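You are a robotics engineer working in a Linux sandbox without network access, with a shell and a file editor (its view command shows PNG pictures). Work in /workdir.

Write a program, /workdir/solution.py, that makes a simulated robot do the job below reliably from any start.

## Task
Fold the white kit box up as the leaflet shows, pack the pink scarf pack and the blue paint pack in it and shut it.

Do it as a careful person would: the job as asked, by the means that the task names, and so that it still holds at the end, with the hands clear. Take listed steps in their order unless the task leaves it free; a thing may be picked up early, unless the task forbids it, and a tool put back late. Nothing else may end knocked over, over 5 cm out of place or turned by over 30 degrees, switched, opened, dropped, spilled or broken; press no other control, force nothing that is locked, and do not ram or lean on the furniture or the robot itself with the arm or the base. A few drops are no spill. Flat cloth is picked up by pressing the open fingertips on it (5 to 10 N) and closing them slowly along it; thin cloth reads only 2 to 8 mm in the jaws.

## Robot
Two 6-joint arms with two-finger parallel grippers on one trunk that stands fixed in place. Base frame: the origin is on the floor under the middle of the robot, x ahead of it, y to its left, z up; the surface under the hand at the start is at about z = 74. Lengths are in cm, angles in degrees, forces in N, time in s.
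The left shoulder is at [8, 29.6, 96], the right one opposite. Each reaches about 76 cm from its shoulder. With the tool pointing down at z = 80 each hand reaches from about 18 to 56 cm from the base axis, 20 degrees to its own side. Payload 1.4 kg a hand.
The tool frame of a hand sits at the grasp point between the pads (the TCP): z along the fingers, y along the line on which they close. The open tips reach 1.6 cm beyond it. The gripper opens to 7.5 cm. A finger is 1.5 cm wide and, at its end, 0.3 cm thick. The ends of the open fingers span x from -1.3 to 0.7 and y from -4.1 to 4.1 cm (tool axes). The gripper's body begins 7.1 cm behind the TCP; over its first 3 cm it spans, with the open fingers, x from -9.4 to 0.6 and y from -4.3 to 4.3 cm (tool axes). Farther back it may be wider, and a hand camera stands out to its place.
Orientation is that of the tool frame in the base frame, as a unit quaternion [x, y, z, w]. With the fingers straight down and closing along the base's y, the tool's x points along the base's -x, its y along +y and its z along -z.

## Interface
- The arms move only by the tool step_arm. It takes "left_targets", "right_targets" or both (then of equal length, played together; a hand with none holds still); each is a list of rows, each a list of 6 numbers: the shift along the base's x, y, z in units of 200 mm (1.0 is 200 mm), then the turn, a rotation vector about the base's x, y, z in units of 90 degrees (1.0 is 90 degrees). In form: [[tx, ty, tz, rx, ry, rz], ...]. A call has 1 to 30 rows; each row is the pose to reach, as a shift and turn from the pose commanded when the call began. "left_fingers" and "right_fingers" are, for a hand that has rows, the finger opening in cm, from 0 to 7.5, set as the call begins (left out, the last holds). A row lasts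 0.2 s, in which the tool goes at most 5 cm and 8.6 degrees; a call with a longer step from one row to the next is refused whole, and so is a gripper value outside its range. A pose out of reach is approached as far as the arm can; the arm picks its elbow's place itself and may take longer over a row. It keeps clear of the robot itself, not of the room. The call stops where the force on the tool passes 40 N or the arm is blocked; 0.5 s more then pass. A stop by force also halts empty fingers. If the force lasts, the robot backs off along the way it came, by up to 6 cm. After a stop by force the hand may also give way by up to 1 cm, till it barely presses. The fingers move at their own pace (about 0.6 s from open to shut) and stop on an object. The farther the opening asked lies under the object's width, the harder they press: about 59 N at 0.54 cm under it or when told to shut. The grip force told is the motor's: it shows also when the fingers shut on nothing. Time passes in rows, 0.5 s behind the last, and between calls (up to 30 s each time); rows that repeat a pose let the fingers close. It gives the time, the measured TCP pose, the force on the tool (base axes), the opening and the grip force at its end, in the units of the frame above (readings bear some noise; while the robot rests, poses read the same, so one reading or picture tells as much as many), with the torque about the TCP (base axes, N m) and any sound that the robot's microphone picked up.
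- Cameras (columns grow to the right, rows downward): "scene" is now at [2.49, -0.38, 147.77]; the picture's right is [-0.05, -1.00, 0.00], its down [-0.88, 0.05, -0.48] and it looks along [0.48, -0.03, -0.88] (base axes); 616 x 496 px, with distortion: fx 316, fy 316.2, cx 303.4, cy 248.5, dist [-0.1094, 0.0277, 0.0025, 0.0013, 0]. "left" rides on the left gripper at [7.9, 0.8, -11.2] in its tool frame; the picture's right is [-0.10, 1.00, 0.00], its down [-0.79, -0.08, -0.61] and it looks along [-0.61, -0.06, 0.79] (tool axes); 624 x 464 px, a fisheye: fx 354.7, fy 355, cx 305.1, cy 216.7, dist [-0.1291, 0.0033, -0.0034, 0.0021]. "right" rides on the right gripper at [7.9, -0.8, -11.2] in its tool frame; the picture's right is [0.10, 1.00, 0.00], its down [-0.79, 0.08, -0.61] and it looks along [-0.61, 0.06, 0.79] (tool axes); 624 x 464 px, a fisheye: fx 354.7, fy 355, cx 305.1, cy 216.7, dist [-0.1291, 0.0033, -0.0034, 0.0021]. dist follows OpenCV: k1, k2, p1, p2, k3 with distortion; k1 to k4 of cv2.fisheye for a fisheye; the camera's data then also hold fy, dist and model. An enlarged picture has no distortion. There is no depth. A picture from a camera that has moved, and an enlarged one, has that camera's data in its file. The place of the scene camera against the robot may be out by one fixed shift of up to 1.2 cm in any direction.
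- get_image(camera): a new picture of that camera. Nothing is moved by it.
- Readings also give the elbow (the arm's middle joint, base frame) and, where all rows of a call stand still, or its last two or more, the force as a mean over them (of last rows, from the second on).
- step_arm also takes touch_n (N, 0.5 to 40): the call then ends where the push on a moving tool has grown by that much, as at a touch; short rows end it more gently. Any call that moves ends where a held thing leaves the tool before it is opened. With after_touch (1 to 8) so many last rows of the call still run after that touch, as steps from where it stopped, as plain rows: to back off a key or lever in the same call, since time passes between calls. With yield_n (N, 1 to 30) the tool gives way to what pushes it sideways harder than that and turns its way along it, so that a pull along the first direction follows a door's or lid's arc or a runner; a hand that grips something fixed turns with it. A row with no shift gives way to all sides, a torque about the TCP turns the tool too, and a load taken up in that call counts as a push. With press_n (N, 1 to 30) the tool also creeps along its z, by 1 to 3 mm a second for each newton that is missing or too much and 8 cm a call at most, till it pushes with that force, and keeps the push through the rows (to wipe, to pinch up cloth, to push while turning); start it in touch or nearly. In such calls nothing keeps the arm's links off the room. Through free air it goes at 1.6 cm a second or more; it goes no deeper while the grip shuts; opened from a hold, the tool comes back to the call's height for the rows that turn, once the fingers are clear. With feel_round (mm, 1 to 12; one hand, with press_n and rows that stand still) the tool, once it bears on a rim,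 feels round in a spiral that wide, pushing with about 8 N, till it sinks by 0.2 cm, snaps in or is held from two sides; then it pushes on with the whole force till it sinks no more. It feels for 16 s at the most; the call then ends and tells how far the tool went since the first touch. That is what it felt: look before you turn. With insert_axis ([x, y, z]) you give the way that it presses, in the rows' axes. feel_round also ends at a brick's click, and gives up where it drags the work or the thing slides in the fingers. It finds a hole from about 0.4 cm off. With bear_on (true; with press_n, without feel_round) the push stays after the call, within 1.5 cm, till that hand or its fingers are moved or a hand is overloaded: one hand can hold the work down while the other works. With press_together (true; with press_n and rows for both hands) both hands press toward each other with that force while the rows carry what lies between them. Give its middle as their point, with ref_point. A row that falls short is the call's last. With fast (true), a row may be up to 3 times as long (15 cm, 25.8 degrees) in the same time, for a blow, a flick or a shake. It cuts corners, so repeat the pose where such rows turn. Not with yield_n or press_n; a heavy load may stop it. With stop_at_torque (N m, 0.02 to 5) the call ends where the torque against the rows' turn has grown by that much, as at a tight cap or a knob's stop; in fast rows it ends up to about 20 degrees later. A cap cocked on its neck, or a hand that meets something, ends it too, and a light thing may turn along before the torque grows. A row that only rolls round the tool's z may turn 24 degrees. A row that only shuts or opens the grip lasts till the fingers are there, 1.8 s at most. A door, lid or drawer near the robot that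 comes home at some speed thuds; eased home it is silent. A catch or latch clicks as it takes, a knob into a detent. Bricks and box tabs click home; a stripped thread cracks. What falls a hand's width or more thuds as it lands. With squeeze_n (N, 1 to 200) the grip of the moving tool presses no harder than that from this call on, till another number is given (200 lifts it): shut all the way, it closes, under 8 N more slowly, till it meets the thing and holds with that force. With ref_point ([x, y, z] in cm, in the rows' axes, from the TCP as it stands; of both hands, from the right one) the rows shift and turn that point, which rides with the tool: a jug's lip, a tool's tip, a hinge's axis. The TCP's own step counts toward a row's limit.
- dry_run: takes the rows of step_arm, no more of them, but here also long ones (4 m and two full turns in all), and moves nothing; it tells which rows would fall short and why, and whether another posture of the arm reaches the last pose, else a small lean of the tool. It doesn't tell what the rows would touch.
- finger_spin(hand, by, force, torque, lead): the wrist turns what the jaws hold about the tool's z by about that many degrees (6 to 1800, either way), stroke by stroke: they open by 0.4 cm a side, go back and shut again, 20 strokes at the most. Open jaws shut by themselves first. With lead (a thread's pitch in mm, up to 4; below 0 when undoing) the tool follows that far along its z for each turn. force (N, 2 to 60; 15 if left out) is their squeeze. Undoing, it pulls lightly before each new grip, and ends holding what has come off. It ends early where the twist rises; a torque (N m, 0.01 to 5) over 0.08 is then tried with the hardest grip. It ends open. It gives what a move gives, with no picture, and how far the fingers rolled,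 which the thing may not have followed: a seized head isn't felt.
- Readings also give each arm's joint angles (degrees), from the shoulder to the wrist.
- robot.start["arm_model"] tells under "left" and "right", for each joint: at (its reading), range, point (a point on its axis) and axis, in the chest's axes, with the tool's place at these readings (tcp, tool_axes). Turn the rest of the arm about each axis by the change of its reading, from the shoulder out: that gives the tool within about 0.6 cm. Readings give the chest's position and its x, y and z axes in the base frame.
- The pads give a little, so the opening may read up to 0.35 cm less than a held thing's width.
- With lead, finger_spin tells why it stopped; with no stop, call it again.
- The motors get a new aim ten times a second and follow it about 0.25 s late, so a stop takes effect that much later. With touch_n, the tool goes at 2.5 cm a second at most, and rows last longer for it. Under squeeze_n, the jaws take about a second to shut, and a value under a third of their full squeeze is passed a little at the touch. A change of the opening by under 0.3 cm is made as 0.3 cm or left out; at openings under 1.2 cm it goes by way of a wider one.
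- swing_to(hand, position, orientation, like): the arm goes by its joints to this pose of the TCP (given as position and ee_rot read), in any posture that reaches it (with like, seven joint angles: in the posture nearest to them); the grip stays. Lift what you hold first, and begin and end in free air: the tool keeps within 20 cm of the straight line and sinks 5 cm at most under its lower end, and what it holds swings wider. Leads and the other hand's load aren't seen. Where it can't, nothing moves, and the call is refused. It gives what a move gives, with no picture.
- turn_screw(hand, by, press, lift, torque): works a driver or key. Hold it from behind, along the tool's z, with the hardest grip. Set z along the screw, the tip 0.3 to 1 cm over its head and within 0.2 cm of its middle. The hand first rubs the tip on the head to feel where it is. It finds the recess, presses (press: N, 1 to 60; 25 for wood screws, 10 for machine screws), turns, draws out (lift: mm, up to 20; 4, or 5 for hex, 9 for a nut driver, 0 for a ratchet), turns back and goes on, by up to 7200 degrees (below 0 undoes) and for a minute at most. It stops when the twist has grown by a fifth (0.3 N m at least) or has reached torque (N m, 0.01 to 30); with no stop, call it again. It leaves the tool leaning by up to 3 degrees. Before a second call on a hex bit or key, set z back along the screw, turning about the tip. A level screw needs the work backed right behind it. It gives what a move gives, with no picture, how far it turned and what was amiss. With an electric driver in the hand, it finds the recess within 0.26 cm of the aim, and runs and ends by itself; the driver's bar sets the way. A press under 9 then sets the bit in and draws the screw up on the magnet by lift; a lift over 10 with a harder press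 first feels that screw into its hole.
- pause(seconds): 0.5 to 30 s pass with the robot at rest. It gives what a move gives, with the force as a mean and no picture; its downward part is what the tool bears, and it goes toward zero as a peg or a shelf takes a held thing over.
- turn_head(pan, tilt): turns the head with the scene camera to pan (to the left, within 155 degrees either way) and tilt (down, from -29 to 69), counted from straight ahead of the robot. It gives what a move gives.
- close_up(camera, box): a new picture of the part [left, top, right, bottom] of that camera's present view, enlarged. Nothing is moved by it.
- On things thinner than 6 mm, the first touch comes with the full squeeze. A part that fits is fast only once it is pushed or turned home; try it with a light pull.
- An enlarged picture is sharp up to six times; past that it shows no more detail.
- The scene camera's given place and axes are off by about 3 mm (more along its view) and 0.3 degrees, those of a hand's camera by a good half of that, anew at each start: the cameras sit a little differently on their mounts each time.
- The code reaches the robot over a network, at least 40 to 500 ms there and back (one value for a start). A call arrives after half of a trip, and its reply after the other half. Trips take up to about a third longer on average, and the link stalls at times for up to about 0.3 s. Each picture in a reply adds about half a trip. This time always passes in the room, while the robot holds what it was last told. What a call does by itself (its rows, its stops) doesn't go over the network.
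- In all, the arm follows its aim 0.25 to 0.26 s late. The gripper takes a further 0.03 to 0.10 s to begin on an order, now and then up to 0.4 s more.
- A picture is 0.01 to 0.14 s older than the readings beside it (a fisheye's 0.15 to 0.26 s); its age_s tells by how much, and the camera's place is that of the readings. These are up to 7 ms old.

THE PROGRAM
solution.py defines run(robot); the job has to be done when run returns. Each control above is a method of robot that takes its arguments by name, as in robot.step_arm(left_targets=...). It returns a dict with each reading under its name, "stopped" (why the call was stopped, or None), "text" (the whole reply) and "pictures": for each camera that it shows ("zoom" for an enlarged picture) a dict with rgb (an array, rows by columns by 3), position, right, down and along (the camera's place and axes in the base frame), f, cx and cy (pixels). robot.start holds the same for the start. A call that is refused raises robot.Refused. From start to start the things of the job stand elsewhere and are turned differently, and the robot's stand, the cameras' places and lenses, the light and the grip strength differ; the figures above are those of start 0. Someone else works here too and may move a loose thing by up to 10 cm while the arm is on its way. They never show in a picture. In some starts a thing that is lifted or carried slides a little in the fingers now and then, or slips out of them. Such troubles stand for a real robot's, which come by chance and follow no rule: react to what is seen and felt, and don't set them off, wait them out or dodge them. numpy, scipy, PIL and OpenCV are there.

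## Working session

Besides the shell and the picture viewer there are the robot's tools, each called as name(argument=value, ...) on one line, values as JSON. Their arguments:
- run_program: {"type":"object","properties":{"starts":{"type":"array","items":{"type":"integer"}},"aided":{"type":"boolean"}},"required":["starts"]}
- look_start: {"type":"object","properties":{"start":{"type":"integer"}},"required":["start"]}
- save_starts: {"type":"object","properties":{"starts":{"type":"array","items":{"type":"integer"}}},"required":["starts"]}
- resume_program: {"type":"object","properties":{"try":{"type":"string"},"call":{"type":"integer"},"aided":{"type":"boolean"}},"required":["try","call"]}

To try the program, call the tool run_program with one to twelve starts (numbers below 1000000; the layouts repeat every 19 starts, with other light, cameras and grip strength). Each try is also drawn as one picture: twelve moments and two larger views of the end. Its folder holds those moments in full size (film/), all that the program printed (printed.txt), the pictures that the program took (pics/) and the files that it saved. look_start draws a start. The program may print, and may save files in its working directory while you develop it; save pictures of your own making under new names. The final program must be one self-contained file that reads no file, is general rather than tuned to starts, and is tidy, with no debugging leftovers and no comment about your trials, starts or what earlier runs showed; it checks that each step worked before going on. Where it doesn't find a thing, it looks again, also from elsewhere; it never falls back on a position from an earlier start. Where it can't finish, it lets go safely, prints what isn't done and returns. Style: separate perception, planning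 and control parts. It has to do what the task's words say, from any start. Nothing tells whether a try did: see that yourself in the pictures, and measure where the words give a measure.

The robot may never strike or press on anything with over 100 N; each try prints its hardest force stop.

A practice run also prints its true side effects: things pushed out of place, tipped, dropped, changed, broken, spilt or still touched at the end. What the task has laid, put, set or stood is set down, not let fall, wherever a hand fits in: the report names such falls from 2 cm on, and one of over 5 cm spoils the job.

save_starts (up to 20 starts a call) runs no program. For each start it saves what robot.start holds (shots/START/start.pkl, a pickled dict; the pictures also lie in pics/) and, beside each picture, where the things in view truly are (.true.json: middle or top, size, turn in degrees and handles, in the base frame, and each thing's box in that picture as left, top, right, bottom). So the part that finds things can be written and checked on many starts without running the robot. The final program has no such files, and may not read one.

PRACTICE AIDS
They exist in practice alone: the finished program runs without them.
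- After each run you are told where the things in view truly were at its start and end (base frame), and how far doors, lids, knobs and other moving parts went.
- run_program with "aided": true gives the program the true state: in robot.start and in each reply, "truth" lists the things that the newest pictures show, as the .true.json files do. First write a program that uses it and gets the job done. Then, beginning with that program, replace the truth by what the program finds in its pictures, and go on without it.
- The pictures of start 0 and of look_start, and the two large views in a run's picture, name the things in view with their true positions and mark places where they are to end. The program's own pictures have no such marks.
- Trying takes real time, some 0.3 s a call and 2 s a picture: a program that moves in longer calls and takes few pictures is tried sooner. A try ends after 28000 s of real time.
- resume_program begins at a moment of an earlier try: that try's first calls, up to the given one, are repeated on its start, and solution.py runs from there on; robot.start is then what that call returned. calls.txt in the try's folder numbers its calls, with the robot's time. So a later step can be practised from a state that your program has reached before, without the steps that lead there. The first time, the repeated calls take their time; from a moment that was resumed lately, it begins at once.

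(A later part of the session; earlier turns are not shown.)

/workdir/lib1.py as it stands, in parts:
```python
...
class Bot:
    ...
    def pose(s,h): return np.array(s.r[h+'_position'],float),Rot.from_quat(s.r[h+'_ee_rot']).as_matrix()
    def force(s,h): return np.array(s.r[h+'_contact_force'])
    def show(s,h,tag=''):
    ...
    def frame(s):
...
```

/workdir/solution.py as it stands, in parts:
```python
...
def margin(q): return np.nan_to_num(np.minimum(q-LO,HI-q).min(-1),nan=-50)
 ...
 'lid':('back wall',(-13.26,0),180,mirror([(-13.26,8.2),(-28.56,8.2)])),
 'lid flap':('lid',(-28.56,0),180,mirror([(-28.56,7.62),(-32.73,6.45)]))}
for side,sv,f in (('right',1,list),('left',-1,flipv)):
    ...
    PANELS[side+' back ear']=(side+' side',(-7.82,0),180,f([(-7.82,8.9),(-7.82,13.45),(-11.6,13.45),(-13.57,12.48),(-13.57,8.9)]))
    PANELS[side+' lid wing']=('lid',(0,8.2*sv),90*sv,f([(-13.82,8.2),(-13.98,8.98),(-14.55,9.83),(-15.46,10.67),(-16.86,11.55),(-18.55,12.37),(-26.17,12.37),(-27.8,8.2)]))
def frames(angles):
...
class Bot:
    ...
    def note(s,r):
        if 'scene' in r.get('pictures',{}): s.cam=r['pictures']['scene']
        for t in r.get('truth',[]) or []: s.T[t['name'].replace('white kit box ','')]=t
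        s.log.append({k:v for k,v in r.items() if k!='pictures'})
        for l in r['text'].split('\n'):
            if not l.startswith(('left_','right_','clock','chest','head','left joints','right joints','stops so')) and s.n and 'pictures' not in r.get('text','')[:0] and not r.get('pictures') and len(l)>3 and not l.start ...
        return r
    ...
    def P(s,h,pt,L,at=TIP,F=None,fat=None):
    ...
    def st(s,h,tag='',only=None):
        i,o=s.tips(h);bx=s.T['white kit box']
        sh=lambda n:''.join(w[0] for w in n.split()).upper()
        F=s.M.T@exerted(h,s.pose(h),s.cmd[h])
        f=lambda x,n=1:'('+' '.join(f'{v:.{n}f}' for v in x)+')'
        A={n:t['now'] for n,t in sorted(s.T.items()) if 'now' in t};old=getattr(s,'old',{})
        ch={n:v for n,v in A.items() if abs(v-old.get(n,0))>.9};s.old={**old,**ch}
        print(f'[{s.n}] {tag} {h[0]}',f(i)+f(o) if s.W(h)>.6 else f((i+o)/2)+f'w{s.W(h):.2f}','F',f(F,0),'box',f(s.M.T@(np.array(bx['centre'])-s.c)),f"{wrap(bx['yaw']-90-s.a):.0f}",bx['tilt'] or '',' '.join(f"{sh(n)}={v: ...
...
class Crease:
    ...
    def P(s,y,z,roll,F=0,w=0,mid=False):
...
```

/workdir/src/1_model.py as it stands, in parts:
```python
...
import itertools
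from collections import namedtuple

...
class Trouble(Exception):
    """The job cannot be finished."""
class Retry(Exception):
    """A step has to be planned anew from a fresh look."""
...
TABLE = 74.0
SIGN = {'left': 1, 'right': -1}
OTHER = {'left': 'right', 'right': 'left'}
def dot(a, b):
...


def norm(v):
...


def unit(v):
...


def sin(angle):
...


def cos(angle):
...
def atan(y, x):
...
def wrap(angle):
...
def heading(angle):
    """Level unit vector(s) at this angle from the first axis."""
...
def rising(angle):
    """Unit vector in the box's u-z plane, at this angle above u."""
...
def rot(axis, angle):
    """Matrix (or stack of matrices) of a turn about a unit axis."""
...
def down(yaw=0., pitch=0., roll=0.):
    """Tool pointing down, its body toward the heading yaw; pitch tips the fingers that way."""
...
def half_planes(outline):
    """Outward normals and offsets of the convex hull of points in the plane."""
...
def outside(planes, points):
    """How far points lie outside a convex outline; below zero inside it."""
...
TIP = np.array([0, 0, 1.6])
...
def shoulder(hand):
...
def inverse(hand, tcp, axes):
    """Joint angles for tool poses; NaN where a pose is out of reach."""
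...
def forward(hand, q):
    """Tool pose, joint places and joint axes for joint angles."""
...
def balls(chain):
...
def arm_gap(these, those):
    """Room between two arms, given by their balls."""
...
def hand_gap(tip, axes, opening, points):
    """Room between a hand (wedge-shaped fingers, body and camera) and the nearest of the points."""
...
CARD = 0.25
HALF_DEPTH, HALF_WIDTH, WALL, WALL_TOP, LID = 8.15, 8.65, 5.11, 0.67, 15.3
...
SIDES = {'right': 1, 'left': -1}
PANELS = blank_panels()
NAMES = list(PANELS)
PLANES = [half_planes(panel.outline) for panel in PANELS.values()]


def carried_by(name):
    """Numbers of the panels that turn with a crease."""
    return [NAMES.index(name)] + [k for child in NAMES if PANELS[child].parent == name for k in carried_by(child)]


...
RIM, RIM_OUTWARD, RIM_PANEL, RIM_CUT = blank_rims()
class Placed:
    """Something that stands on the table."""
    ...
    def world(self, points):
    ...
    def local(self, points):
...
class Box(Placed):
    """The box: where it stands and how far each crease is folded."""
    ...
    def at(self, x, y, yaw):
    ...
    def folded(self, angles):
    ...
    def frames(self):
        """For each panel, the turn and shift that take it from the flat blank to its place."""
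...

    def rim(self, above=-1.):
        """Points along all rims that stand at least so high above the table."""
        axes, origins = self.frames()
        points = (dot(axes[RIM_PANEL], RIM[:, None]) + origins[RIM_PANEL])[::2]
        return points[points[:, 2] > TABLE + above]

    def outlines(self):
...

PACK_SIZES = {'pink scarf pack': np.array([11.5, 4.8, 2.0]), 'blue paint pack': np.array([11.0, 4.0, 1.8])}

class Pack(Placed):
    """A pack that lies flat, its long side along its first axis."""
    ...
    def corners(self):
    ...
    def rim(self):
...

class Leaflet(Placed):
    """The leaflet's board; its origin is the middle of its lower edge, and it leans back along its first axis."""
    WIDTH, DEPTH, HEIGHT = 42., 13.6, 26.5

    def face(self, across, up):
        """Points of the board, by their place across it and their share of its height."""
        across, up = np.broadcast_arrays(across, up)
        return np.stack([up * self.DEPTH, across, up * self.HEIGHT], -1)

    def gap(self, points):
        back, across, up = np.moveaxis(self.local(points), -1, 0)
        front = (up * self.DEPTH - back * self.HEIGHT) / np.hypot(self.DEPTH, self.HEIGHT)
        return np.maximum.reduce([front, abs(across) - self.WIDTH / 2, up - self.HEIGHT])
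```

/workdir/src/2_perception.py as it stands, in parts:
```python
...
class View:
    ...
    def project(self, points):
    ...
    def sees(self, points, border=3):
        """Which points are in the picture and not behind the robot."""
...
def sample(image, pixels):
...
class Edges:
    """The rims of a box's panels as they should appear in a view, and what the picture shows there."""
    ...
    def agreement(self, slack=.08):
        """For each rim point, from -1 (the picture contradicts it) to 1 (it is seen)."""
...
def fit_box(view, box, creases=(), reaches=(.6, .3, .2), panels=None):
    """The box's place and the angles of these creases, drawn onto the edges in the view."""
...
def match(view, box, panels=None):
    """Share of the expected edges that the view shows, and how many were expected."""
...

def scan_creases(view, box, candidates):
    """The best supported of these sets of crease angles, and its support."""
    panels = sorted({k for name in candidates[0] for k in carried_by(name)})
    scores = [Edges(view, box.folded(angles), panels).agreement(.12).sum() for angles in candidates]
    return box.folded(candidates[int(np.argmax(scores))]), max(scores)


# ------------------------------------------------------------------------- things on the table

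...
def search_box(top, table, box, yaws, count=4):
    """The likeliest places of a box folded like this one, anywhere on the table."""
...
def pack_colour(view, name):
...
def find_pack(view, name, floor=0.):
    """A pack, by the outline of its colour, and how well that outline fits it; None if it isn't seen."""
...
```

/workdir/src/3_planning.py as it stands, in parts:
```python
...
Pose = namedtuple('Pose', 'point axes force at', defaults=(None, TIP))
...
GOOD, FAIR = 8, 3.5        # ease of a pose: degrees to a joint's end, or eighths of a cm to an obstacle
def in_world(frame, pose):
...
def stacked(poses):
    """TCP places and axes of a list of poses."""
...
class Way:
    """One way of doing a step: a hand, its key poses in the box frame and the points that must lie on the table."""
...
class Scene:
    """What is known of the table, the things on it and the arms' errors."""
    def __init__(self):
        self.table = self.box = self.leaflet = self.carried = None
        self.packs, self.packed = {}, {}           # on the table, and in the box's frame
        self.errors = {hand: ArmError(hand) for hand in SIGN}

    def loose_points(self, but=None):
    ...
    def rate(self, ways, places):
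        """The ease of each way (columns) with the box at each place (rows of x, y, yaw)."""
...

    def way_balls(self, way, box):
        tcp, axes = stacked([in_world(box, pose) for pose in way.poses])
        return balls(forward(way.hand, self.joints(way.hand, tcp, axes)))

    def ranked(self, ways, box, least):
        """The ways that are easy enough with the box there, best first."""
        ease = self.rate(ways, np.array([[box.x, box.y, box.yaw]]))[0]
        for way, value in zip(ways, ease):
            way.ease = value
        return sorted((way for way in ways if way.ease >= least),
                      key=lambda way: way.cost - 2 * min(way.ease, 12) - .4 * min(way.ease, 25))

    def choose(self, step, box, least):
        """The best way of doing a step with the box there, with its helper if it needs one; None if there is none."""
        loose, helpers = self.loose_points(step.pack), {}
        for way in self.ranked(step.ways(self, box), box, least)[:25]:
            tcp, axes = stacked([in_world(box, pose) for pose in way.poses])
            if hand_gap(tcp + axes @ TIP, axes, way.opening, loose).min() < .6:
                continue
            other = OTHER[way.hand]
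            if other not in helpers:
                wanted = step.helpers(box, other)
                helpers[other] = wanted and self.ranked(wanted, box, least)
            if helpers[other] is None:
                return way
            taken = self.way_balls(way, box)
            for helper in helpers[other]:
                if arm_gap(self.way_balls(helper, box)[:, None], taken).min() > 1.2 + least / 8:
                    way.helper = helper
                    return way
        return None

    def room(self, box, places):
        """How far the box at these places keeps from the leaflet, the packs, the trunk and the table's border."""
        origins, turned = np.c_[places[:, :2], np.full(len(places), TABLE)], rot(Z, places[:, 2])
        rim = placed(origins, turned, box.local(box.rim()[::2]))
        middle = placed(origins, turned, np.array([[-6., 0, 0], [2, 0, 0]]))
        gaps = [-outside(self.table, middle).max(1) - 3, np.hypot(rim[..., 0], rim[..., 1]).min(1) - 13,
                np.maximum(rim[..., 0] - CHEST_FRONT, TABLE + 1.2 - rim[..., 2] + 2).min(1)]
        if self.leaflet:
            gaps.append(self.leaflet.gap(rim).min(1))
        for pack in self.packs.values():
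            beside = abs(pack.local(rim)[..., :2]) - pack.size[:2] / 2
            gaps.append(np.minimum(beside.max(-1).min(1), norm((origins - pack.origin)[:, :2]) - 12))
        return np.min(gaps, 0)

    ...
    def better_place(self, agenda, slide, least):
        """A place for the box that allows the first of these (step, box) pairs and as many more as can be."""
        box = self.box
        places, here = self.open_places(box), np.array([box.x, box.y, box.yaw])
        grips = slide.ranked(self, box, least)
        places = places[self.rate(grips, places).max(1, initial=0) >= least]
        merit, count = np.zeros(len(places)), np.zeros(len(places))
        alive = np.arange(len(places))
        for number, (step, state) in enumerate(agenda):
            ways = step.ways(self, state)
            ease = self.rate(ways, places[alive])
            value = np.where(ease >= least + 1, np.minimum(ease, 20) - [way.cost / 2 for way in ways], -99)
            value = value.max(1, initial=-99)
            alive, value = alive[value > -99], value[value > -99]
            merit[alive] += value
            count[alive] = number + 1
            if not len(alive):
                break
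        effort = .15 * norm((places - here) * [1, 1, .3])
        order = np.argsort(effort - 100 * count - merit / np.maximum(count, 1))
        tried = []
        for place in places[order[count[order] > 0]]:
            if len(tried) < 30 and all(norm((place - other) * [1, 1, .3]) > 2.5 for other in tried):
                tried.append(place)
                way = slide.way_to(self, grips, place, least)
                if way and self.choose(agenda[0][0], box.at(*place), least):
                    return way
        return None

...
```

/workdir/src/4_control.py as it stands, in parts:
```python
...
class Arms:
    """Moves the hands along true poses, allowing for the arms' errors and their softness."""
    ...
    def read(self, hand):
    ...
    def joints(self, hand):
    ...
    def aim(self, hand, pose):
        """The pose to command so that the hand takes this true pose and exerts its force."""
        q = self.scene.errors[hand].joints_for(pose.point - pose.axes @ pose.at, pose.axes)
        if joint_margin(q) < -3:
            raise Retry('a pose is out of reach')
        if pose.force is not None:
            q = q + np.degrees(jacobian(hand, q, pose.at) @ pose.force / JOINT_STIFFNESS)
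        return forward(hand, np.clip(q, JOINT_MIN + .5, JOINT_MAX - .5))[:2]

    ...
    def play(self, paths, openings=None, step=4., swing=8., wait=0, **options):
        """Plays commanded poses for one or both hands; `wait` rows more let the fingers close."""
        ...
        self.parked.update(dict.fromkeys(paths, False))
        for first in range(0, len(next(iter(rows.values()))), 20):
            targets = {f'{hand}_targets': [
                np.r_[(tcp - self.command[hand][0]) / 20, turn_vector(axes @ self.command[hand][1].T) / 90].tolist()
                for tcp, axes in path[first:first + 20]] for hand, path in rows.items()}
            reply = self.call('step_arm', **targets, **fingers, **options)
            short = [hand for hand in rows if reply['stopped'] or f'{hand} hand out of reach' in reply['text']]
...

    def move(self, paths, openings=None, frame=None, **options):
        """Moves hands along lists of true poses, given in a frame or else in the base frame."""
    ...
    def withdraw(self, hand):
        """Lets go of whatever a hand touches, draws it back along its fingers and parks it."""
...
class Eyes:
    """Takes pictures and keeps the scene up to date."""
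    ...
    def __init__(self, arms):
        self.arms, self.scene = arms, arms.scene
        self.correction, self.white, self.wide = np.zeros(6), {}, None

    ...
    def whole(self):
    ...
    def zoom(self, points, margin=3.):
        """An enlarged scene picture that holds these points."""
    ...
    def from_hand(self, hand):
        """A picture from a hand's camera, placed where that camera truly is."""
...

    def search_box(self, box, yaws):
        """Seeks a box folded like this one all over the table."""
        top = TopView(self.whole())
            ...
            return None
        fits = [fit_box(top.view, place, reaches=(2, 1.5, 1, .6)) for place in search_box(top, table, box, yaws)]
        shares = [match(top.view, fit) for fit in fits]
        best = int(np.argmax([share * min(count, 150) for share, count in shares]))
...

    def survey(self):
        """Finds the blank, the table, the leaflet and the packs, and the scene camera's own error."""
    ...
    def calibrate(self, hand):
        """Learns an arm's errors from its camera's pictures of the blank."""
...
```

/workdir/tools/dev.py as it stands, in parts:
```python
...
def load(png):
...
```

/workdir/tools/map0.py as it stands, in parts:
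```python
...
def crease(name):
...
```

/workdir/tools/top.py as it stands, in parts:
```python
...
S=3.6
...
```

```bash
cd /workdir && python3 - <<'EOF'
import re
def sub(path, old, new, count=1):
    s=open(path).read()
    assert s.count(old)>=1, (path, old)
    open(path,'w').write(s.replace(old,new) if count==0 else s.replace(old,new,count))
m='src/1_model.py'
sub(m,'''    def rim(self, above=-1.):
        """Points along all rims that stand at least so high above the table."""
        axes, origins = self.frames()
        points = (dot(axes[RIM_PANEL], RIM[:, None]) + origins[RIM_PANEL])[::2]
        return points[points[:, 2] > TABLE + above]
''','''    def rim(self, above=-1., without=()):
        """Points along the rims that stand at least so high above the table, without those of some panels."""
        axes, origins = self.frames()
        points = (dot(axes[RIM_PANEL], RIM[:, None]) + origins[RIM_PANEL])[::2]
        return points[(points[:, 2] > TABLE + above) & ~np.isin(RIM_PANEL[::2], without)]
''')
p='src/3_planning.py'
sub(p,'''        self.packs, self.packed = {}, {}           # on the table, and in the box's frame
''','''        self.packs, self.packed = {}, {}           # still loose; packed, and given in the box's frame
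        self.locked = False                        # the front wall's tabs have clicked home
''')
old=open(p).read()
a=old.index('    def way_balls(');b=old.index('    def ranked(')
sub(p,old[a:b],'''    def way_balls(self, ways, box):
        """The arm's balls at each key pose of these ways of one hand."""
        tcp, axes = stacked([pose for way in ways for pose in way.poses])
        q = self.joints(ways[0].hand, box.world(tcp), box.axes @ axes)
        return balls(forward(ways[0].hand, q.reshape(len(ways), -1, 6)))

''')
a=old.index('    def choose(');b=old.index('    def room(')
sub(p,old[a:b],'''    def choose(self, step, box, least):
        """The best way of doing a step with the box there, with its helper if it needs one; None if there is none."""
        loose, helpers = self.loose_points(step.pack), {}
        for way in self.ranked(step.ways(self, box), box, least)[:16]:
            tcp, axes = stacked([in_world(box, pose) for pose in way.poses])
            if hand_gap(tcp + axes @ TIP, axes, way.opening, loose).min() < .6:
                continue
            if not step.helpers:
                return way
            other = OTHER[way.hand]
            if other not in helpers:
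                ranked = self.ranked(step.helpers(self, box, other), box, least)[:900]
                helpers[other] = [(part, self.way_balls(part, box))
                                  for part in (ranked[k:k + 60] for k in range(0, len(ranked), 60))]
            taken = self.way_balls([way], box)
            for part, wanted in helpers[other]:
                apart = np.flatnonzero(arm_gap(wanted, taken).min(1) > 1 + least / 8)
                if len(apart):
                    way.helper = part[apart[0]]
                    return way
        return None

''')
sub(p,"grips = slide.ranked(self, box, least)","grips = self.ranked(slide.ways(self, box), box, least)")
EOF
cat >> src/4_control.py <<'EOF'

    def relocate(self, box, steady):
        """Finds the box's place by these panels, near where it was or else anywhere."""
        view = self.zoom(box.rim())
        found = fit_box(view, box, reaches=(1.5, 1, .6, .3), panels=steady)
        if match(view, found, steady)[0] > .6:
            return view, found
        for pan, tilt in self.HEAD_POSES[1:] + self.HEAD_POSES[:1]:
            other = self.search_box(box, np.arange(box.yaw - 60, box.yaw + 61, 4), steady)
            if other:
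                view = self.zoom(other.rim())
                return view, fit_box(view, other, reaches=(.8, .5, .3), panels=steady)
            self.arms.call('turn_head', pan=pan, tilt=tilt)
        raise Trouble('the box was lost from sight')

    def look(self, box, doubts=()):
        """Measures the box, expected to be like this one; doubts are lists of angles among which to search."""
        scene = self.scene
        moved = {k for candidates in doubts for name in candidates[0] for k in carried_by(name)}
        view, box = self.relocate(box, [k for k in range(len(NAMES)) if k not in moved])
        for candidates in doubts:
            box = scan_creases(view, box, candidates)
        free = [name for name in NAMES[1:] if not (scene.locked and name in LOCKED)]
        box = fit_box(view, box, free, (.4, .3, .2))
        for name in free:
            share, count = match(view, box, [NAMES.index(name)])
            if share < .3 and count > 10 and name not in ('wall top', 'inner wall'):
                box = fit_box(view, scan_creases(view, box, angles_of(name), margin=6), [name], (.3, .2))
        scene.box = box

    def check_box(self, hand):
        """Makes sure that the box is still where it was seen."""
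        box = self.scene.box
        view = self.zoom(box.rim())
        if match(view, box)[1] < 60:
            view = self.from_hand(hand)[0]
        found = fit_box(view, box, reaches=(.5, .3))
        share, count = match(view, found)
        if count > 25 and (share < .45 or norm(found.rim() - box.rim()).mean() > .45):
            raise Retry('the box has been moved')

    def check_pack(self, hand, pack):
        """Makes sure that a pack under a hand is still where it was seen."""
        view = self.from_hand(hand)[0]
        points = pack.world(np.array(list(itertools.product((-.4, -.2, 0, .2, .4), (-.25, .25), (1,)))) * pack.size)
        points = points[view.sees(points)] + pack.floor * Z
        if len(points) > 3 and sample(np.float32(pack_colour(view, pack.name)), view.project(points)).mean() < .55:
            raise Retry(f'the {pack.name} has been moved')

    def look_at_packs(self):
        """Finds the packs, and tells those that lie well in the box from those that are loose."""
        scene = self.scene
        for name in PACK_SIZES:
            for pan, tilt in self.HEAD_POSES[1:] + self.HEAD_POSES[:1]:
                pack, _ = find_pack(self.whole(), name)
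                if pack:
                    break
                self.arms.call('turn_head', pan=pan, tilt=tilt)
            else:
                raise Trouble(f'the {name} was not found')
            inside = abs(scene.box.local(pack.origin)[:2]).max() < HALF_DEPTH
            pack = find_pack(self.zoom(pack.corners()), name, CARD * inside)[0] or pack
            stowed = Pack(name, *scene.box.local(pack.origin)[:2], pack.yaw - scene.box.yaw, pack.floor)
            scene.packs.pop(name, None)
            scene.packed.pop(name, None)
            if scene.locked and well_packed(stowed, slack=.6):
                scene.packed[name] = stowed
            else:
                scene.packs[name] = pack


class Hand:
    """One hand at work in a frame."""

    def __init__(self, eyes, name, frame):
        self.eyes, self.arms, self.name, self.frame = eyes, eyes.arms, name, frame

    def opening(self):
        return self.arms.opening(self.name)

    def tip(self):
        return self.frame.local(self.arms.pose(self.name).point)

    def travel(self, pose, opening=None):
        self.arms.travel(self.name, in_world(self.frame, pose), opening)

    def approach(self, pose, opening):
        """Comes to a pose over the box and, unless the other hand holds it, looks whether the box is still there."""
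        self.travel(pose, opening)
        if self.arms.parked[OTHER[self.name]]:
            self.eyes.check_box(self.name)

    def go(self, poses, opening=None, **options):
        self.arms.move({self.name: [poses] if isinstance(poses, Pose) else poses}, {self.name: opening},
                       self.frame, **options)

    def grip(self, opening, squeeze=200, wait=2):
        self.arms.grip(self.name, opening, squeeze, wait)

    def expect_grip(self, least, most):
        if not least <= self.opening() <= most:
            raise Retry(f'the {self.name} fingers read {self.opening():.2f} cm')

    def dwell(self):
        self.arms.call('pause', seconds=2)

    def park(self):
        self.arms.park(self.name)
EOF
cat > src/5_steps.py <<'EOF'


# ============================================================================= steps of the job

Progress = namedtuple('Progress', 'box locked packed')


def raised(pose, height):
    return pose._replace(point=pose.point + height * Z)


def drawn_back(pose, distance):
    return pose._replace(point=pose.point - distance * pose.axes[:, 2])


def pushing(pose, force):
    return pose._replace(force=force)


def centred(pose):
    """The same pose, with its force borne by both fingertips."""
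    return Pose(pose.point + pose.axes @ (TIP - pose.at), pose.axes, pose.force)


def leaning(lean, flip, pitch):
    """Tool axes that close along u, with the fingers tipped toward u by lean."""
    return rot(-Y, lean) @ down(-90 * flip, pitch)


def spring_back(angle):
    """Where a crease comes to rest after it has been bent this far."""
    return .67 * angle - 11


def spare_box(ways, box, without=()):
    """Makes those ways dearer in which the hand would brush raised parts of the box."""
    points = box.local(box.rim(1.2, without))
    for way in ways:
        tcp, axes = stacked(way.poses)
        way.cost += 12 * max(0, .5 - hand_gap(tcp + axes @ TIP, axes, way.opening, points).min())
    return ways


class Step:
    """A piece of the job: its ways, its motions, what should come of it and what has to be measured after it."""
    pack = helpers = None

    def outcome(self, progress):
        return progress._replace(box=progress.box.folded(self.folds(progress.box)))

    def folds(self, box):
        return {}

    def doubts(self, box):
        return []


class HeldStep(Step):
    """A step during which the other hand holds the blank down with its shut fingertips."""

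    def helpers(self, scene, box, hand):
        ways, points = [], np.r_[box.rim(1.2), scene.loose_points()]
        angles = np.array(list(itertools.product((-15, 0, 15, 30, 42), range(-45, 46, 15), range(-105, 106, 30))))
        costs = .3 * (abs(angles[:, 0] - 10) + abs(angles[:, 1])) + .04 * abs(angles[:, 2])
        for spot in self.spots(box):
            point = np.r_[spot, CARD]
            tip = box.world(point)
            axes = down(atan(*(tip - shoulder(hand))[1::-1]), angles[:, 0], angles[:, 1]) @ rot(Z, angles[:, 2])
            tips, near = np.tile(tip, (len(axes), 1)), points[norm(points - tip) < 18]
            gap = np.minimum(hand_gap(tips, axes, 0, near), hand_gap(tips + 3 * Z, axes, 0, near))
            usable = (gap > .5) & (scene.ease(hand, tips + 8 * Z - axes @ TIP, axes) > FAIR)
            ways += [Way(hand, [Pose(point, box.axes.T @ axes[k])], costs[k] + 8 * max(0, 1.5 - gap[k]), point)
                     for k in np.flatnonzero(usable)]
        return ways

    def perform(self, eyes, way):
        box, spot = eyes.scene.box, way.helper.poses[0]
        holder, hand = Hand(eyes, way.helper.hand, box), Hand(eyes, way.hand, box)
        holder.approach(raised(spot, 8), 0)
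        holder.go([raised(spot, .8), raised(spot, -.25)], step=2)
        holder.go(Pose(holder.tip(), spot.axes, -12 * Z), step=1)
        self.work(hand, way, box)
        hand.park()
        holder.go([spot, raised(spot, 8)], step=2)


# -------------------------------------------------------------------- panels that lie on the table

class Straddle:
    """Poses of a hand whose fingers stand on both sides of a crease and close across it."""

    def __init__(self, hinge, away, length, flip, pitch, shift):
        self.length, self.flip, self.pitch, self.out, self.along = length, flip, pitch, heading(away), heading(away - 90)
        self.origin, self.upright = np.r_[hinge, 0] - shift * flip * self.along, down(away - 90 * flip, pitch)
        self.corner = max(.7 * sin(pitch), -1.3 * sin(pitch))        # how far a tipped finger's corner hangs down

    def pose(self, out, up, roll=0., push=0., opening=0.):
        """The inner fingertip so far out from the crease and so high, the hand rolled inward and pushing down."""
        return Pose(self.origin + out * self.out + (up + self.corner) * Z, rot(self.along, roll) @ self.upright,
                    -push * Z, TIP - self.flip * opening / 2 * Y)

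    def feet(self):
        return [self.origin - 2 * self.out, self.origin + (self.length + 1.5) * self.out]

    def seat(self, hand, angle, inset, squeeze, push):
        """Sets one fingertip inside the crease and draws the other along the table against the panel's edge."""
        span = self.length * cos(angle) + inset
        opening = min(7.4, span + 1)
        hand.approach(self.pose(-inset - .2, 7, opening=opening), opening)
        hand.go([self.pose(-inset - .2, 1, opening=opening), centred(self.pose(-inset - .2, .2, -1, push, opening))],
                step=2)
        hand.go(centred(self.pose(-inset, .2, -1, push, span + .1)), 0, squeeze_n=squeeze, wait=7)

    def pinch(self, hand, angle, inset):
        """Takes a half raised panel upright between the fingers; gives the fingertips' distance from the crease."""
        self.seat(hand, angle, inset, 10, 8)
        depth = self.length * sin(angle)
        hand.go([self.pose(self.length / 2 * cos(a), .2 + self.length * sin(a) - depth, 0, 2)
                 for a in np.linspace(angle, 90, 4)[1:]], 0, squeeze_n=50, wait=3)
        hand.expect_grip(.1, .8)
        return self.length - depth


class CreaseStep(Step):
    """A step on the crease of a side, the inner wall, the flap or a wing."""
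    LENGTHS = {'side': 4.98, 'wall': 4.83, 'flap': 4.17, 'wing': 4.17}
    SHIFTS = {'side': (0, -3, 3), 'wall': (1.8,), 'flap': (0, -3, 3), 'wing': (0, -1.5, 1.5)}

    def __init__(self, name):
        self.name, self.kind = name, name.split()[-1]

    def ways(self, scene, box):
        ways, panel = [], PANELS[self.name]
        for flip, pitch, shift in itertools.product((1, -1), range(-15, 31, 5), self.SHIFTS[self.kind]):
            straddle = Straddle(panel.hinge, panel.away, self.LENGTHS[self.kind], flip, pitch, shift)
            ways += [Way(hand, self.key_poses(straddle), .6 * abs(pitch) + abs(shift), straddle.feet(), straddle=straddle)
                     for hand in SIGN]
        return spare_box(ways, box, carried_by('wall top' if self.kind == 'wall' else self.name))

    def angle(self, box):
        return curl(box) if self.kind == 'wall' else box[self.name]

    def doubts(self, box):
        return [front_angles([0], range(0, 90, 2)) if self.kind == 'wall' else angles_of(self.name)]


class Lift(CreaseStep):
    """Prises a panel off the table: the hand holds it by its edge and rolls over the inner fingertip."""
    ROLL, PUSH = 48, 18

    def __str__(self):
        return f'lift the {self.name}'

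    def key_poses(self, straddle):
        return [straddle.pose(*place, opening=7.4) for place in ((-1.6, .2), (-1.6, 7), (-1.4, .2, self.ROLL))]

    def folds(self, box):
        return front_angles([0], [30])[0] if self.kind == 'wall' else {self.name: 30}

    def perform(self, eyes, way):
        hand, straddle = Hand(eyes, way.hand, eyes.scene.box), way.straddle
        straddle.seat(hand, self.angle(hand.frame), 1.6 if self.kind == 'wall' else 1.4, 14, self.PUSH)
        opening = hand.opening()
        out = (hand.tip() - straddle.origin) @ straddle.out - opening / 2
        hand.go([straddle.pose(out, .2, roll, self.PUSH, opening - roll / 80) for roll in np.linspace(0, self.ROLL, 5)[1:]],
                step=10, swing=25, fast=True)
        hand.go(straddle.pose(out, .3, self.ROLL, 4, 7.4), 7.4, wait=1)
        hand.go([straddle.pose(out - .5, 3, .8 * self.ROLL, 0, 7.4), straddle.pose(out - 1, 7, 0, 0, 7.4)])


class Overfold(CreaseStep):
    """Pinches a lifted panel and bends it past upright, so that it springs back less."""

    def __init__(self, name, beyond):
        super().__init__(name)
        self.beyond = beyond

    def __str__(self):
        return f'fold the {self.name} up'

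    def key_poses(self, straddle):
        return [straddle.pose(-.6, .2, opening=6), straddle.pose(-.6, 7, opening=6), self.arc(straddle, 2.5, self.beyond)]

    def arc(self, straddle, radius, roll):
        return straddle.pose(-radius * sin(roll), CARD / 2 + radius * cos(roll), roll, 2)

    def folds(self, box):
        return {self.name: spring_back(90 + self.beyond)}

    def perform(self, eyes, way):
        hand, straddle = Hand(eyes, way.hand, eyes.scene.box), way.straddle
        radius = straddle.pinch(hand, self.angle(hand.frame), .4)
        arc = [self.arc(straddle, radius, roll) for roll in np.linspace(0, self.beyond, 8)]
        hand.go(arc)
        hand.dwell()
        hand.go(arc[::-1])
        hand.grip(2.5)
        hand.go(straddle.pose(.2, 8))


class FoldAstride(CreaseStep):
    """Bends a standing wing nearly flat onto the lid, with one fingertip holding the lid down."""
    INSET, RADIUS, PUSH, TOP = 4.6, 2.9, 18, 156

    def __str__(self):
        return f'fold the {self.name} in'

    def stance(self, straddle, angle):
        """Roll and opening with which the outer finger bears on the panel at this angle."""
        def across(radius, angle):
            return radius * heading(angle) + CARD / 2 * heading(angle - 90) + [self.INSET, -CARD / 2, 0]

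        tip = across(self.RADIUS, max(angle, 122))
        roll = atan(tip[1], tip[0])
        if angle >= 122:
            return roll, norm(tip)
        roll = np.interp(angle, (72, 122), (8, roll))
        return roll, across(straddle.length, angle) @ heading(roll)

    def key_poses(self, straddle):
        return [straddle.pose(-self.INSET, up, roll, 0, opening) for up, roll, opening in
                ((.25, 8, 7), (7, 4, 7), (.25, *self.stance(straddle, 135)))]

    def folds(self, box):
        return {self.name: 88}

    def perform(self, eyes, way):
        hand, straddle, start = Hand(eyes, way.hand, eyes.scene.box), way.straddle, self.angle(eyes.scene.box)
        roll, opening = self.stance(straddle, start)
        opening = min(7.4, opening + .8)
        hand.approach(straddle.pose(-self.INSET, 7, roll / 2, 0, opening), opening)
        hand.go([straddle.pose(-self.INSET, 1, roll, 0, opening), straddle.pose(-self.INSET, .25, roll, self.PUSH, opening)],
                step=2)
        for angle in np.linspace(start, self.TOP, int((self.TOP - start) / 12) + 2)[1:]:
            roll, opening = self.stance(straddle, angle)
            hand.go(straddle.pose(-self.INSET, .25, roll, self.PUSH, opening), opening - .1, squeeze_n=25)
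        hand.dwell()
        for angle in np.linspace(self.TOP, spring_back(self.TOP), 4)[1:]:
            roll, opening = self.stance(straddle, angle)
            hand.go(straddle.pose(-self.INSET, .25, roll, self.PUSH / 2, opening), opening + .3)
        hand.go(straddle.pose(-self.INSET, .5, roll, 0, opening + 1), opening + 1)
        hand.go(straddle.pose(-self.INSET, 7, roll / 2, 0, opening + 1))


# ----------------------------------------------------------------------------------------- ears

class FoldEar(HeldStep):
    """Pinches an ear of a raised side from above and swings it inward."""

    def __init__(self, name, top):
        self.name, self.top, self.side = name, top, PANELS[name].parent
        self.corner = np.array([PANELS[name].hinge[0], PANELS[self.side].hinge[1], CARD / 2])

    def __str__(self):
        return f'fold the {self.name} in'

    def pose(self, flip, pitch, angle, wall):
        (front, side, _), (radius, height) = np.sign(self.corner), (3.4, 2.4) if flip > 0 else (4.4, 2.8)
        lean, bearing = rot(X, side * (wall - 90)), 90 - 90 * front - front * side * angle
        return Pose(self.corner + lean @ (radius * heading(bearing) + height * Z), lean @ down(bearing + 90 - 90 * flip, pitch))

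    def ways(self, scene, box):
        ways = []
        for flip, pitch, lead in itertools.product((1, -1), (-15, 0, 15, 30), (0, 20, 40)):
            start = box[self.name] + lead
            if (flip > 0 or pitch >= 0) and start < self.top - 20:
                rest = max(spring_back(self.top) + 3, start)
                swing = [self.pose(flip, pitch, angle, box[self.side]) for angle in np.linspace(start, self.top, 4)]
                poses = swing + [raised(swing[0], 4.5), raised(self.pose(flip, pitch, rest, box[self.side]), 4.5)]
                ways += [Way(hand, poses, .2 * abs(pitch) + .3 * lead + 4 * (flip < 0), opening=4,
                             flip=flip, pitch=pitch, lead=lead, rest=rest) for hand in SIGN]
        return ways

    def spots(self, box):
        spots = list(itertools.product((-1, 2), (-2, 2))) + list(itertools.product((-26, -21, -16), (-6, 0, 6)))
        if self.corner[0] < 0 and box['front wall'] + curl(box) < 5:
            spots += list(itertools.product((12, 16), (-6, 0, 6)))
        return [spot for spot in spots if norm(self.corner[:2] - spot) > 12]

    def folds(self, box):
        return {self.name: spring_back(self.top)}

    def doubts(self, box):
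        return [angles_of(self.name)]

    def work(self, hand, way, box):
        def pose(angle, straightened=0.):
            return self.pose(way.flip, way.pitch, angle, box[self.side] + (90 - box[self.side]) * min(straightened, 1))

        start = box[self.name] + way.lead
        astride = Pose(pose(start - way.lead / 2).point, pose(start).axes)
        hand.approach(raised(astride, 4.5), 4 + way.lead / 13)
        hand.go(astride, step=2)
        hand.go(pose(start), 0, squeeze_n=40, wait=6)
        hand.expect_grip(.1, .8)
        hand.go([pose(angle, angle / 90) for angle in np.linspace(start, self.top, 10)])
        hand.dwell()
        hand.go([pose(angle) for angle in np.linspace(self.top, way.rest, 5)])
        hand.grip(3)
        hand.go(raised(pose(way.rest), 4.5))


# ----------------------------------------------------------------------------------- front wall

def ridge(wall):
    """The middle of the front wall's upper crease."""
    return np.array([HALF_DEPTH, 0, CARD / 2]) + WALL * rising(wall)


class FrontStep(HeldStep):
    """A step on the front wall, with the base held down."""

    def spots(self, box):
        return list(itertools.product((-1, -3, -5), (-5, -2, 2, 5)))

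    def ways(self, scene, box):
        ways = []
        for flip, pitch in itertools.product((1, -1), range(-10, 26, 5)):
            straddle = Straddle(ridge(0)[:2], 0, 5.5, flip, pitch, 1.8)
            ways += [Way(hand, self.key_poses(straddle, box), .8 * abs(pitch), self.feet(straddle), straddle=straddle)
                     for hand in SIGN]
        return ways

    def pose(self, straddle, point, roll, force=None, opening=0.):
        return pushing(straddle.pose(point[0] - straddle.origin[0], point[2], roll, 0, opening), force)

    def doubts(self, box):
        return [front_angles(range(0, 96, 5), range(0, 186, 6))]


class RaiseFront(FrontStep):
    """Pinches the lifted inner wall and draws the front wall up by it."""

    def __str__(self):
        return 'raise the front wall'

    def feet(self, straddle):
        return straddle.feet()

    def lead(self, straddle, radius, wall, force=None):
        return self.pose(straddle, ridge(wall) + radius * rising(95), 5, force)

    def key_poses(self, straddle, box):
        return [straddle.pose(-.8, .2, opening=6.5), straddle.pose(-.8, 7, opening=6.5), self.lead(straddle, 2.7, 92),
                raised(self.lead(straddle, 2.7, 55), 4)]

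    def folds(self, box):
        return front_angles([40], [40])[0]

    def work(self, hand, way, box):
        radius = way.straddle.pinch(hand, curl(box), .6)
        hand.go([self.lead(way.straddle, radius, wall, -X * (wall > 50)) for wall in (20, 40, 60, 80, 92)], step=2)
        hand.dwell()
        hand.go([self.lead(way.straddle, radius, wall) for wall in (80, 67, 55)], step=2)
        hand.grip(4)
        hand.go(raised(self.lead(way.straddle, radius, 55), 4))


class RollFront(FrontStep):
    """Pushes the inner wall over and down with one finger, then squeezes it against the front wall."""
    OPENING, RADIUS, PUSH = 6, 4, 5

    def __str__(self):
        return 'roll the front wall over'

    def feet(self, straddle):
        return [np.zeros(3), HALF_DEPTH * X]

    def touch(self, straddle, wall, slope, effort=0., gap=0.):
        """The inner finger's back on the inner wall, which points this far round from u."""
        normal = rising(slope - 90)
        point = (ridge(wall) + WALL_TOP * rising(min(slope, wall + 90)) + (self.RADIUS - WALL_TOP) * rising(slope)
                 + (CARD / 2 + gap) * normal)
        force = np.interp(slope, (170, 225), (0, 3)) * rising(slope) - np.interp(slope, (110, 160), (2.5, self.PUSH)) * normal
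        return self.pose(straddle, point, np.interp(slope, (100, 170), (-18, 0)), effort * force, self.OPENING + .3)

    def key_poses(self, straddle, box):
        start = self.touch(straddle, box['front wall'], box['front wall'] + curl(box), gap=1.2)
        return [start, raised(start, 4), self.touch(straddle, 90, 180), self.touch(straddle, 90, 240),
                self.pose(straddle, np.array([7.8, 0, 9]), 0)]

    def folds(self, box):
        return front_angles([90], [180])[0]

    def work(self, hand, way, box):
        straddle, wall = way.straddle, box['front wall']
        slope = wall + curl(box)
        start, upright = self.touch(straddle, wall, slope, gap=1.2), min(slope + 92 - wall, 175)
        hand.approach(raised(start, 4), self.OPENING)
        hand.go([start, self.touch(straddle, wall, slope)], step=2)
        hand.go([self.touch(straddle, wall + (90 - wall) * k, slope + (upright - slope) * k, k) for k in (.3, .6, 1)], step=1.5)
        hand.go([self.touch(straddle, 90, a, 1) for a in np.linspace(upright, 180, 4)], step=1.5)
        hand.go([self.touch(straddle, 90, a, 1) for a in np.linspace(180, 240, 6)], step=1)
        for squeeze, push, wait in ((12, 4, 8), (30, 0, 3), (200, 0, 3), (200, 10, 3)):
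            grip = self.pose(straddle, np.array([7.8, 0, hand.tip()[2] - straddle.corner]), 0, -push * Z)
            hand.go(grip, 0, squeeze_n=squeeze, wait=wait)
        hand.go(pushing(grip, None), 3, wait=2)
        hand.go(self.pose(straddle, np.array([7.8, 0, 9]), 0))


class LockFront(Step):
    """Presses the top of the rolled front wall till its tabs click into the base."""

    def __str__(self):
        return "press the front wall's tabs home"

    def ways(self, scene, box):
        ways = []
        for hand, flip, pitch, v in itertools.product(SIGN, (1, -1), (-10, 0, 10, 20), (0, -2, 2)):
            top = Pose(np.array([7.55, v, 5.55]), leaning(0, flip, pitch))
            ways.append(Way(hand, [top, raised(top, 4)], .6 * abs(pitch) + abs(v), top.point, 0))
        return ways

    def outcome(self, progress):
        return progress._replace(box=progress.box.folded(LOCKED), locked=True)

    def doubts(self, box):
        return [front_angles(range(30, 96, 5), range(40, 186, 7))]

    def perform(self, eyes, way):
        hand, top = Hand(eyes, way.hand, eyes.scene.box), way.poses[0]
        hand.approach(raised(top, 4), 0)
        hand.go(top, step=1.5)
        for push in (5, 12, 20, 26):
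            hand.go(pushing(raised(top, -.2), -push * Z), step=1, wait=1)
        hand.go([top, raised(top, 4)], step=1.5)


# ---------------------------------------------------------------------------------------- packs

class PutPack(Step):
    """Takes a pack by its long sides and sets it down in the box."""
    SLOTS = ((-3.4, 0, 90), (2.8, 0, 90), (-.4, -3.3, 0), (-.4, 3.3, 0))
    HEIGHT = 6.5

    def __init__(self, name):
        self.pack = name

    def __str__(self):
        return f'pack the {self.pack}'

    def grasp(self, pack, flip, pitch, offset):
        return in_world(pack, Pose(offset * heading(flip) + (pack.floor + .45 + .7 * sin(abs(pitch))) * Z, down(flip, pitch)))

    def grasps(self, scene, box):
        """The grasps (hand, flip, pitch, offset) with which the pack can be taken where it lies."""
        pack, grasps = scene.packs[self.pack], []
        points = np.r_[box.rim(1.), scene.loose_points(self.pack)]
        for hand, *grasp in itertools.product(SIGN, (0, 180), range(-10, 36, 5), (0, -2.5, 2.5)):
            pose = self.grasp(pack, *grasp)
            tcp, axes = stacked([pose, raised(pose, self.HEIGHT)])
            if scene.ease(hand, tcp, axes).min() > 5 and hand_gap(pose.point, pose.axes, pack.size[1] + 1.6, points) > .2:
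                grasps.append((hand, *grasp))
        return grasps

    def ways(self, scene, box):
        ways, others = [], [pack for name, pack in scene.packed.items() if name != self.pack]
        points = np.concatenate([box.local(box.rim(1.))] + [pack.rim() - TABLE * Z for pack in others])
        opening = PACK_SIZES[self.pack][1] + 1.1
        for (hand, flip, pitch, offset), (u, v, yaw), half_turn in itertools.product(
                self.grasps(scene, scene.box), self.SLOTS, (0, 180)):
            slot = Pack(self.pack, u, v, yaw + half_turn, CARD)
            pose = raised(self.grasp(slot, flip, pitch, offset), -TABLE)
            if all(packs_apart(slot, other) for other in others) and hand_gap(pose.point, pose.axes, opening, points) > .2:
                ways.append(Way(hand, [pose, raised(pose, self.HEIGHT)], .25 * abs(pitch) + 2 * abs(offset), slot.origin,
                                opening, grasp=(flip, pitch, offset)))
        return ways

    def outcome(self, progress):
        return progress._replace(packed=progress.packed | {self.pack})

    def perform(self, eyes, way):
        scene, table = eyes.scene, Placed(0, 0, 0)
        pack, hand = scene.packs[self.pack], Hand(eyes, way.hand, table)
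        grasp, width = raised(self.grasp(pack, *way.grasp), -TABLE), pack.size[1]
        hand.travel(raised(grasp, self.HEIGHT), 7.4 if pack.floor == 0 else width + 1.6)
        eyes.check_pack(way.hand, pack)
        hand.go(grasp, step=2)
        hand.go(grasp, 0, squeeze_n=10, wait=7)
        hand.expect_grip(width - .8, width + .5)
        scene.carried = pack
        try:
            hand.go(raised(grasp, self.HEIGHT), step=2)
            hand.frame = scene.box
            hand.approach(way.poses[1], None)
            hand.expect_grip(width - .8, width + .5)
            hand.go(way.poses[0], step=1.5)
        except Retry:
            if hand.opening() > width - .8:
                hand.frame = table
                hand.travel(raised(grasp, self.HEIGHT))
                hand.go(grasp, step=1.5)
            raise
        finally:
            scene.carried = None
        hand.grip(way.opening)
        hand.go(raised(way.poses[0], self.HEIGHT), step=2)


class DrawPack(Step):
    """Draws a pack that cannot be grasped to a better place, with shut fingertips pressed on it."""

    def __init__(self, name):
        self.pack = name

    def __str__(self):
        return f'draw the {self.pack} nearer'

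    def ways(self, scene, box):
        return []


# ------------------------------------------------------------------------------------------ lid

def on_lid(wall, lid, along, inside=0.):
    """The point so far along the lid from its crease and so far in from its middle plane."""
    slope = 180 - wall - lid
    return (np.array([-HALF_DEPTH, 0, CARD / 2]) + WALL * rising(180 - wall) + along * rising(slope)
            + inside * rising(slope - 90))


class Fork:
    """Poses of a hand astride the locked front wall; leaning outward, its inner finger is a ramp for the flap."""

    def __init__(self, flip, pitch, v):
        self.flip, self.pitch, self.v = flip, pitch, v

    def clamp(self, force=None):
        return Pose(np.array([7.81, self.v, 3.4]), leaning(0, self.flip, self.pitch), force)

    def opening(self, lean):
        return (1.05 + .9 * sin(lean)) / cos(lean)

    def ramp(self, lean, force=None):
        axes = leaning(-lean, self.flip, self.pitch)
        return Pose(np.array([7.35, self.v, 5.36]) - .9 * rising(90 - lean), axes, force,
                    TIP - self.flip * self.opening(lean) / 2 * Y)

    def take(self, hand):
        hand.approach(raised(self.clamp(), 5), 3.2)
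        hand.go(self.clamp(), step=2)
        hand.grip(0, 50, 6)
        hand.expect_grip(.5, 1.4)
        hand.go(self.clamp(-6 * Z), step=1)


class LidStep(Step):
    """A step on the lid, with the other hand on the front wall."""

    def ways(self, scene, box):
        return [Way(hand, self.key_poses(box, flip, pitch, v), .5 * abs(pitch) + .5 * abs(v), self.feet(v), 1,
                    flip=flip, pitch=pitch, v=v)
                for hand, flip, pitch, v in itertools.product(SIGN, (1, -1), (-10, 0, 10, 20, 30), (0, -3, 3))]

    def helpers(self, scene, box, hand):
        forks = [Fork(*setting) for setting in itertools.product((1, -1), (-10, 0, 10, 20), (0, -2, 2, -4, 4))]
        ways = [Way(hand, self.fork_poses(fork), .7 * abs(fork.pitch) + .5 * abs(fork.v), 8 * X, 2, fork=fork) for fork in forks]
        return spare_box(ways, box, carried_by('front wall') + carried_by('back wall') + FRONT_EARS)

    def doubts(self, box):
        return [[{'back wall': wall, 'lid': lid} for wall in range(0, 96, 5) for lid in range(-4, 97, 5)], angles_of('flap')]


class RaiseLid(LidStep):
    """Lifts the lid by its flap, so that a finger fits behind it."""
    TOP = 66

    def __str__(self):
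        return 'raise the lid'

    def feet(self, v):
        return [np.zeros(3)]

    def carry(self, flip, pitch, v, angle, pull=0.):
        axes = leaning(-.22 * angle, flip, pitch)
        return Pose(on_lid(.6 * angle, .4 * angle, LID) + v * Y - 1.5 * axes[:, 2], axes, pull * rising(180 - .9 * angle))

    def key_poses(self, box, flip, pitch, v):
        poses = [self.carry(flip, pitch, v, angle) for angle in (0, 24, self.TOP)]
        return [poses[0], raised(poses[0], 5), raised(poses[1], 5), poses[2]]

    def fork_poses(self, fork):
        return [raised(fork.clamp(), 5)] + [fork.clamp()] * 3

    def folds(self, box):
        return {'back wall': 14, 'lid': 2}

    def perform(self, eyes, way):
        box, fork = eyes.scene.box, way.helper.fork
        holder, hand = Hand(eyes, way.helper.hand, box), Hand(eyes, way.hand, box)

        def carry(angle, pull=0.):
            return self.carry(way.flip, way.pitch, way.v, angle, pull)

        start = box['back wall'] + box['lid']
        astride = Pose(on_lid(box['back wall'], box['lid'], LID) + [-.65, way.v, 1.55], carry(0).axes)
        fork.take(holder)
        hand.approach(raised(astride, 5.3), 4)
        hand.go(astride, step=2)
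        hand.go(carry(start), 0, squeeze_n=30, wait=6)
        hand.expect_grip(.1, .8)
        hand.go([carry(angle, 3) for angle in np.linspace(start, self.TOP, 7)[1:]], step=2)
        hand.dwell()
        hand.go([carry(angle) for angle in np.linspace(self.TOP, 24, 5)[1:]], step=2)
        hand.grip(3)
        hand.go(drawn_back(carry(24), 5), step=2)
        hand.park()
        holder.go(fork.clamp(), 3, wait=2)
        holder.go(raised(fork.clamp(), 5))


class ShutLid(LidStep):
    """Swings the lid over from behind, while the other hand guides the flap in behind the front wall."""
    SWING = ((52, 18), (60, 22), (68, 24), (78, 26), (88, 28), (90, 30))

    def __str__(self):
        return 'shut the lid'

    def feet(self, v):
        return [np.zeros(3), 7 * X]

    def hook(self, flip, pitch, v, wall, lid, lean, depth, gap=0.):
        """Shut fingers laid behind the lid's far crease, reaching so deep past it."""
        axes = leaning(lean, flip, pitch)
        return Pose(on_lid(wall, lid, LID + .1, -.1) + v * Y + depth * rising(lean - 90) - (.7 + gap) * rising(lean), axes)

    def push(self, flip, pitch, v, wall, lid, force=0.):
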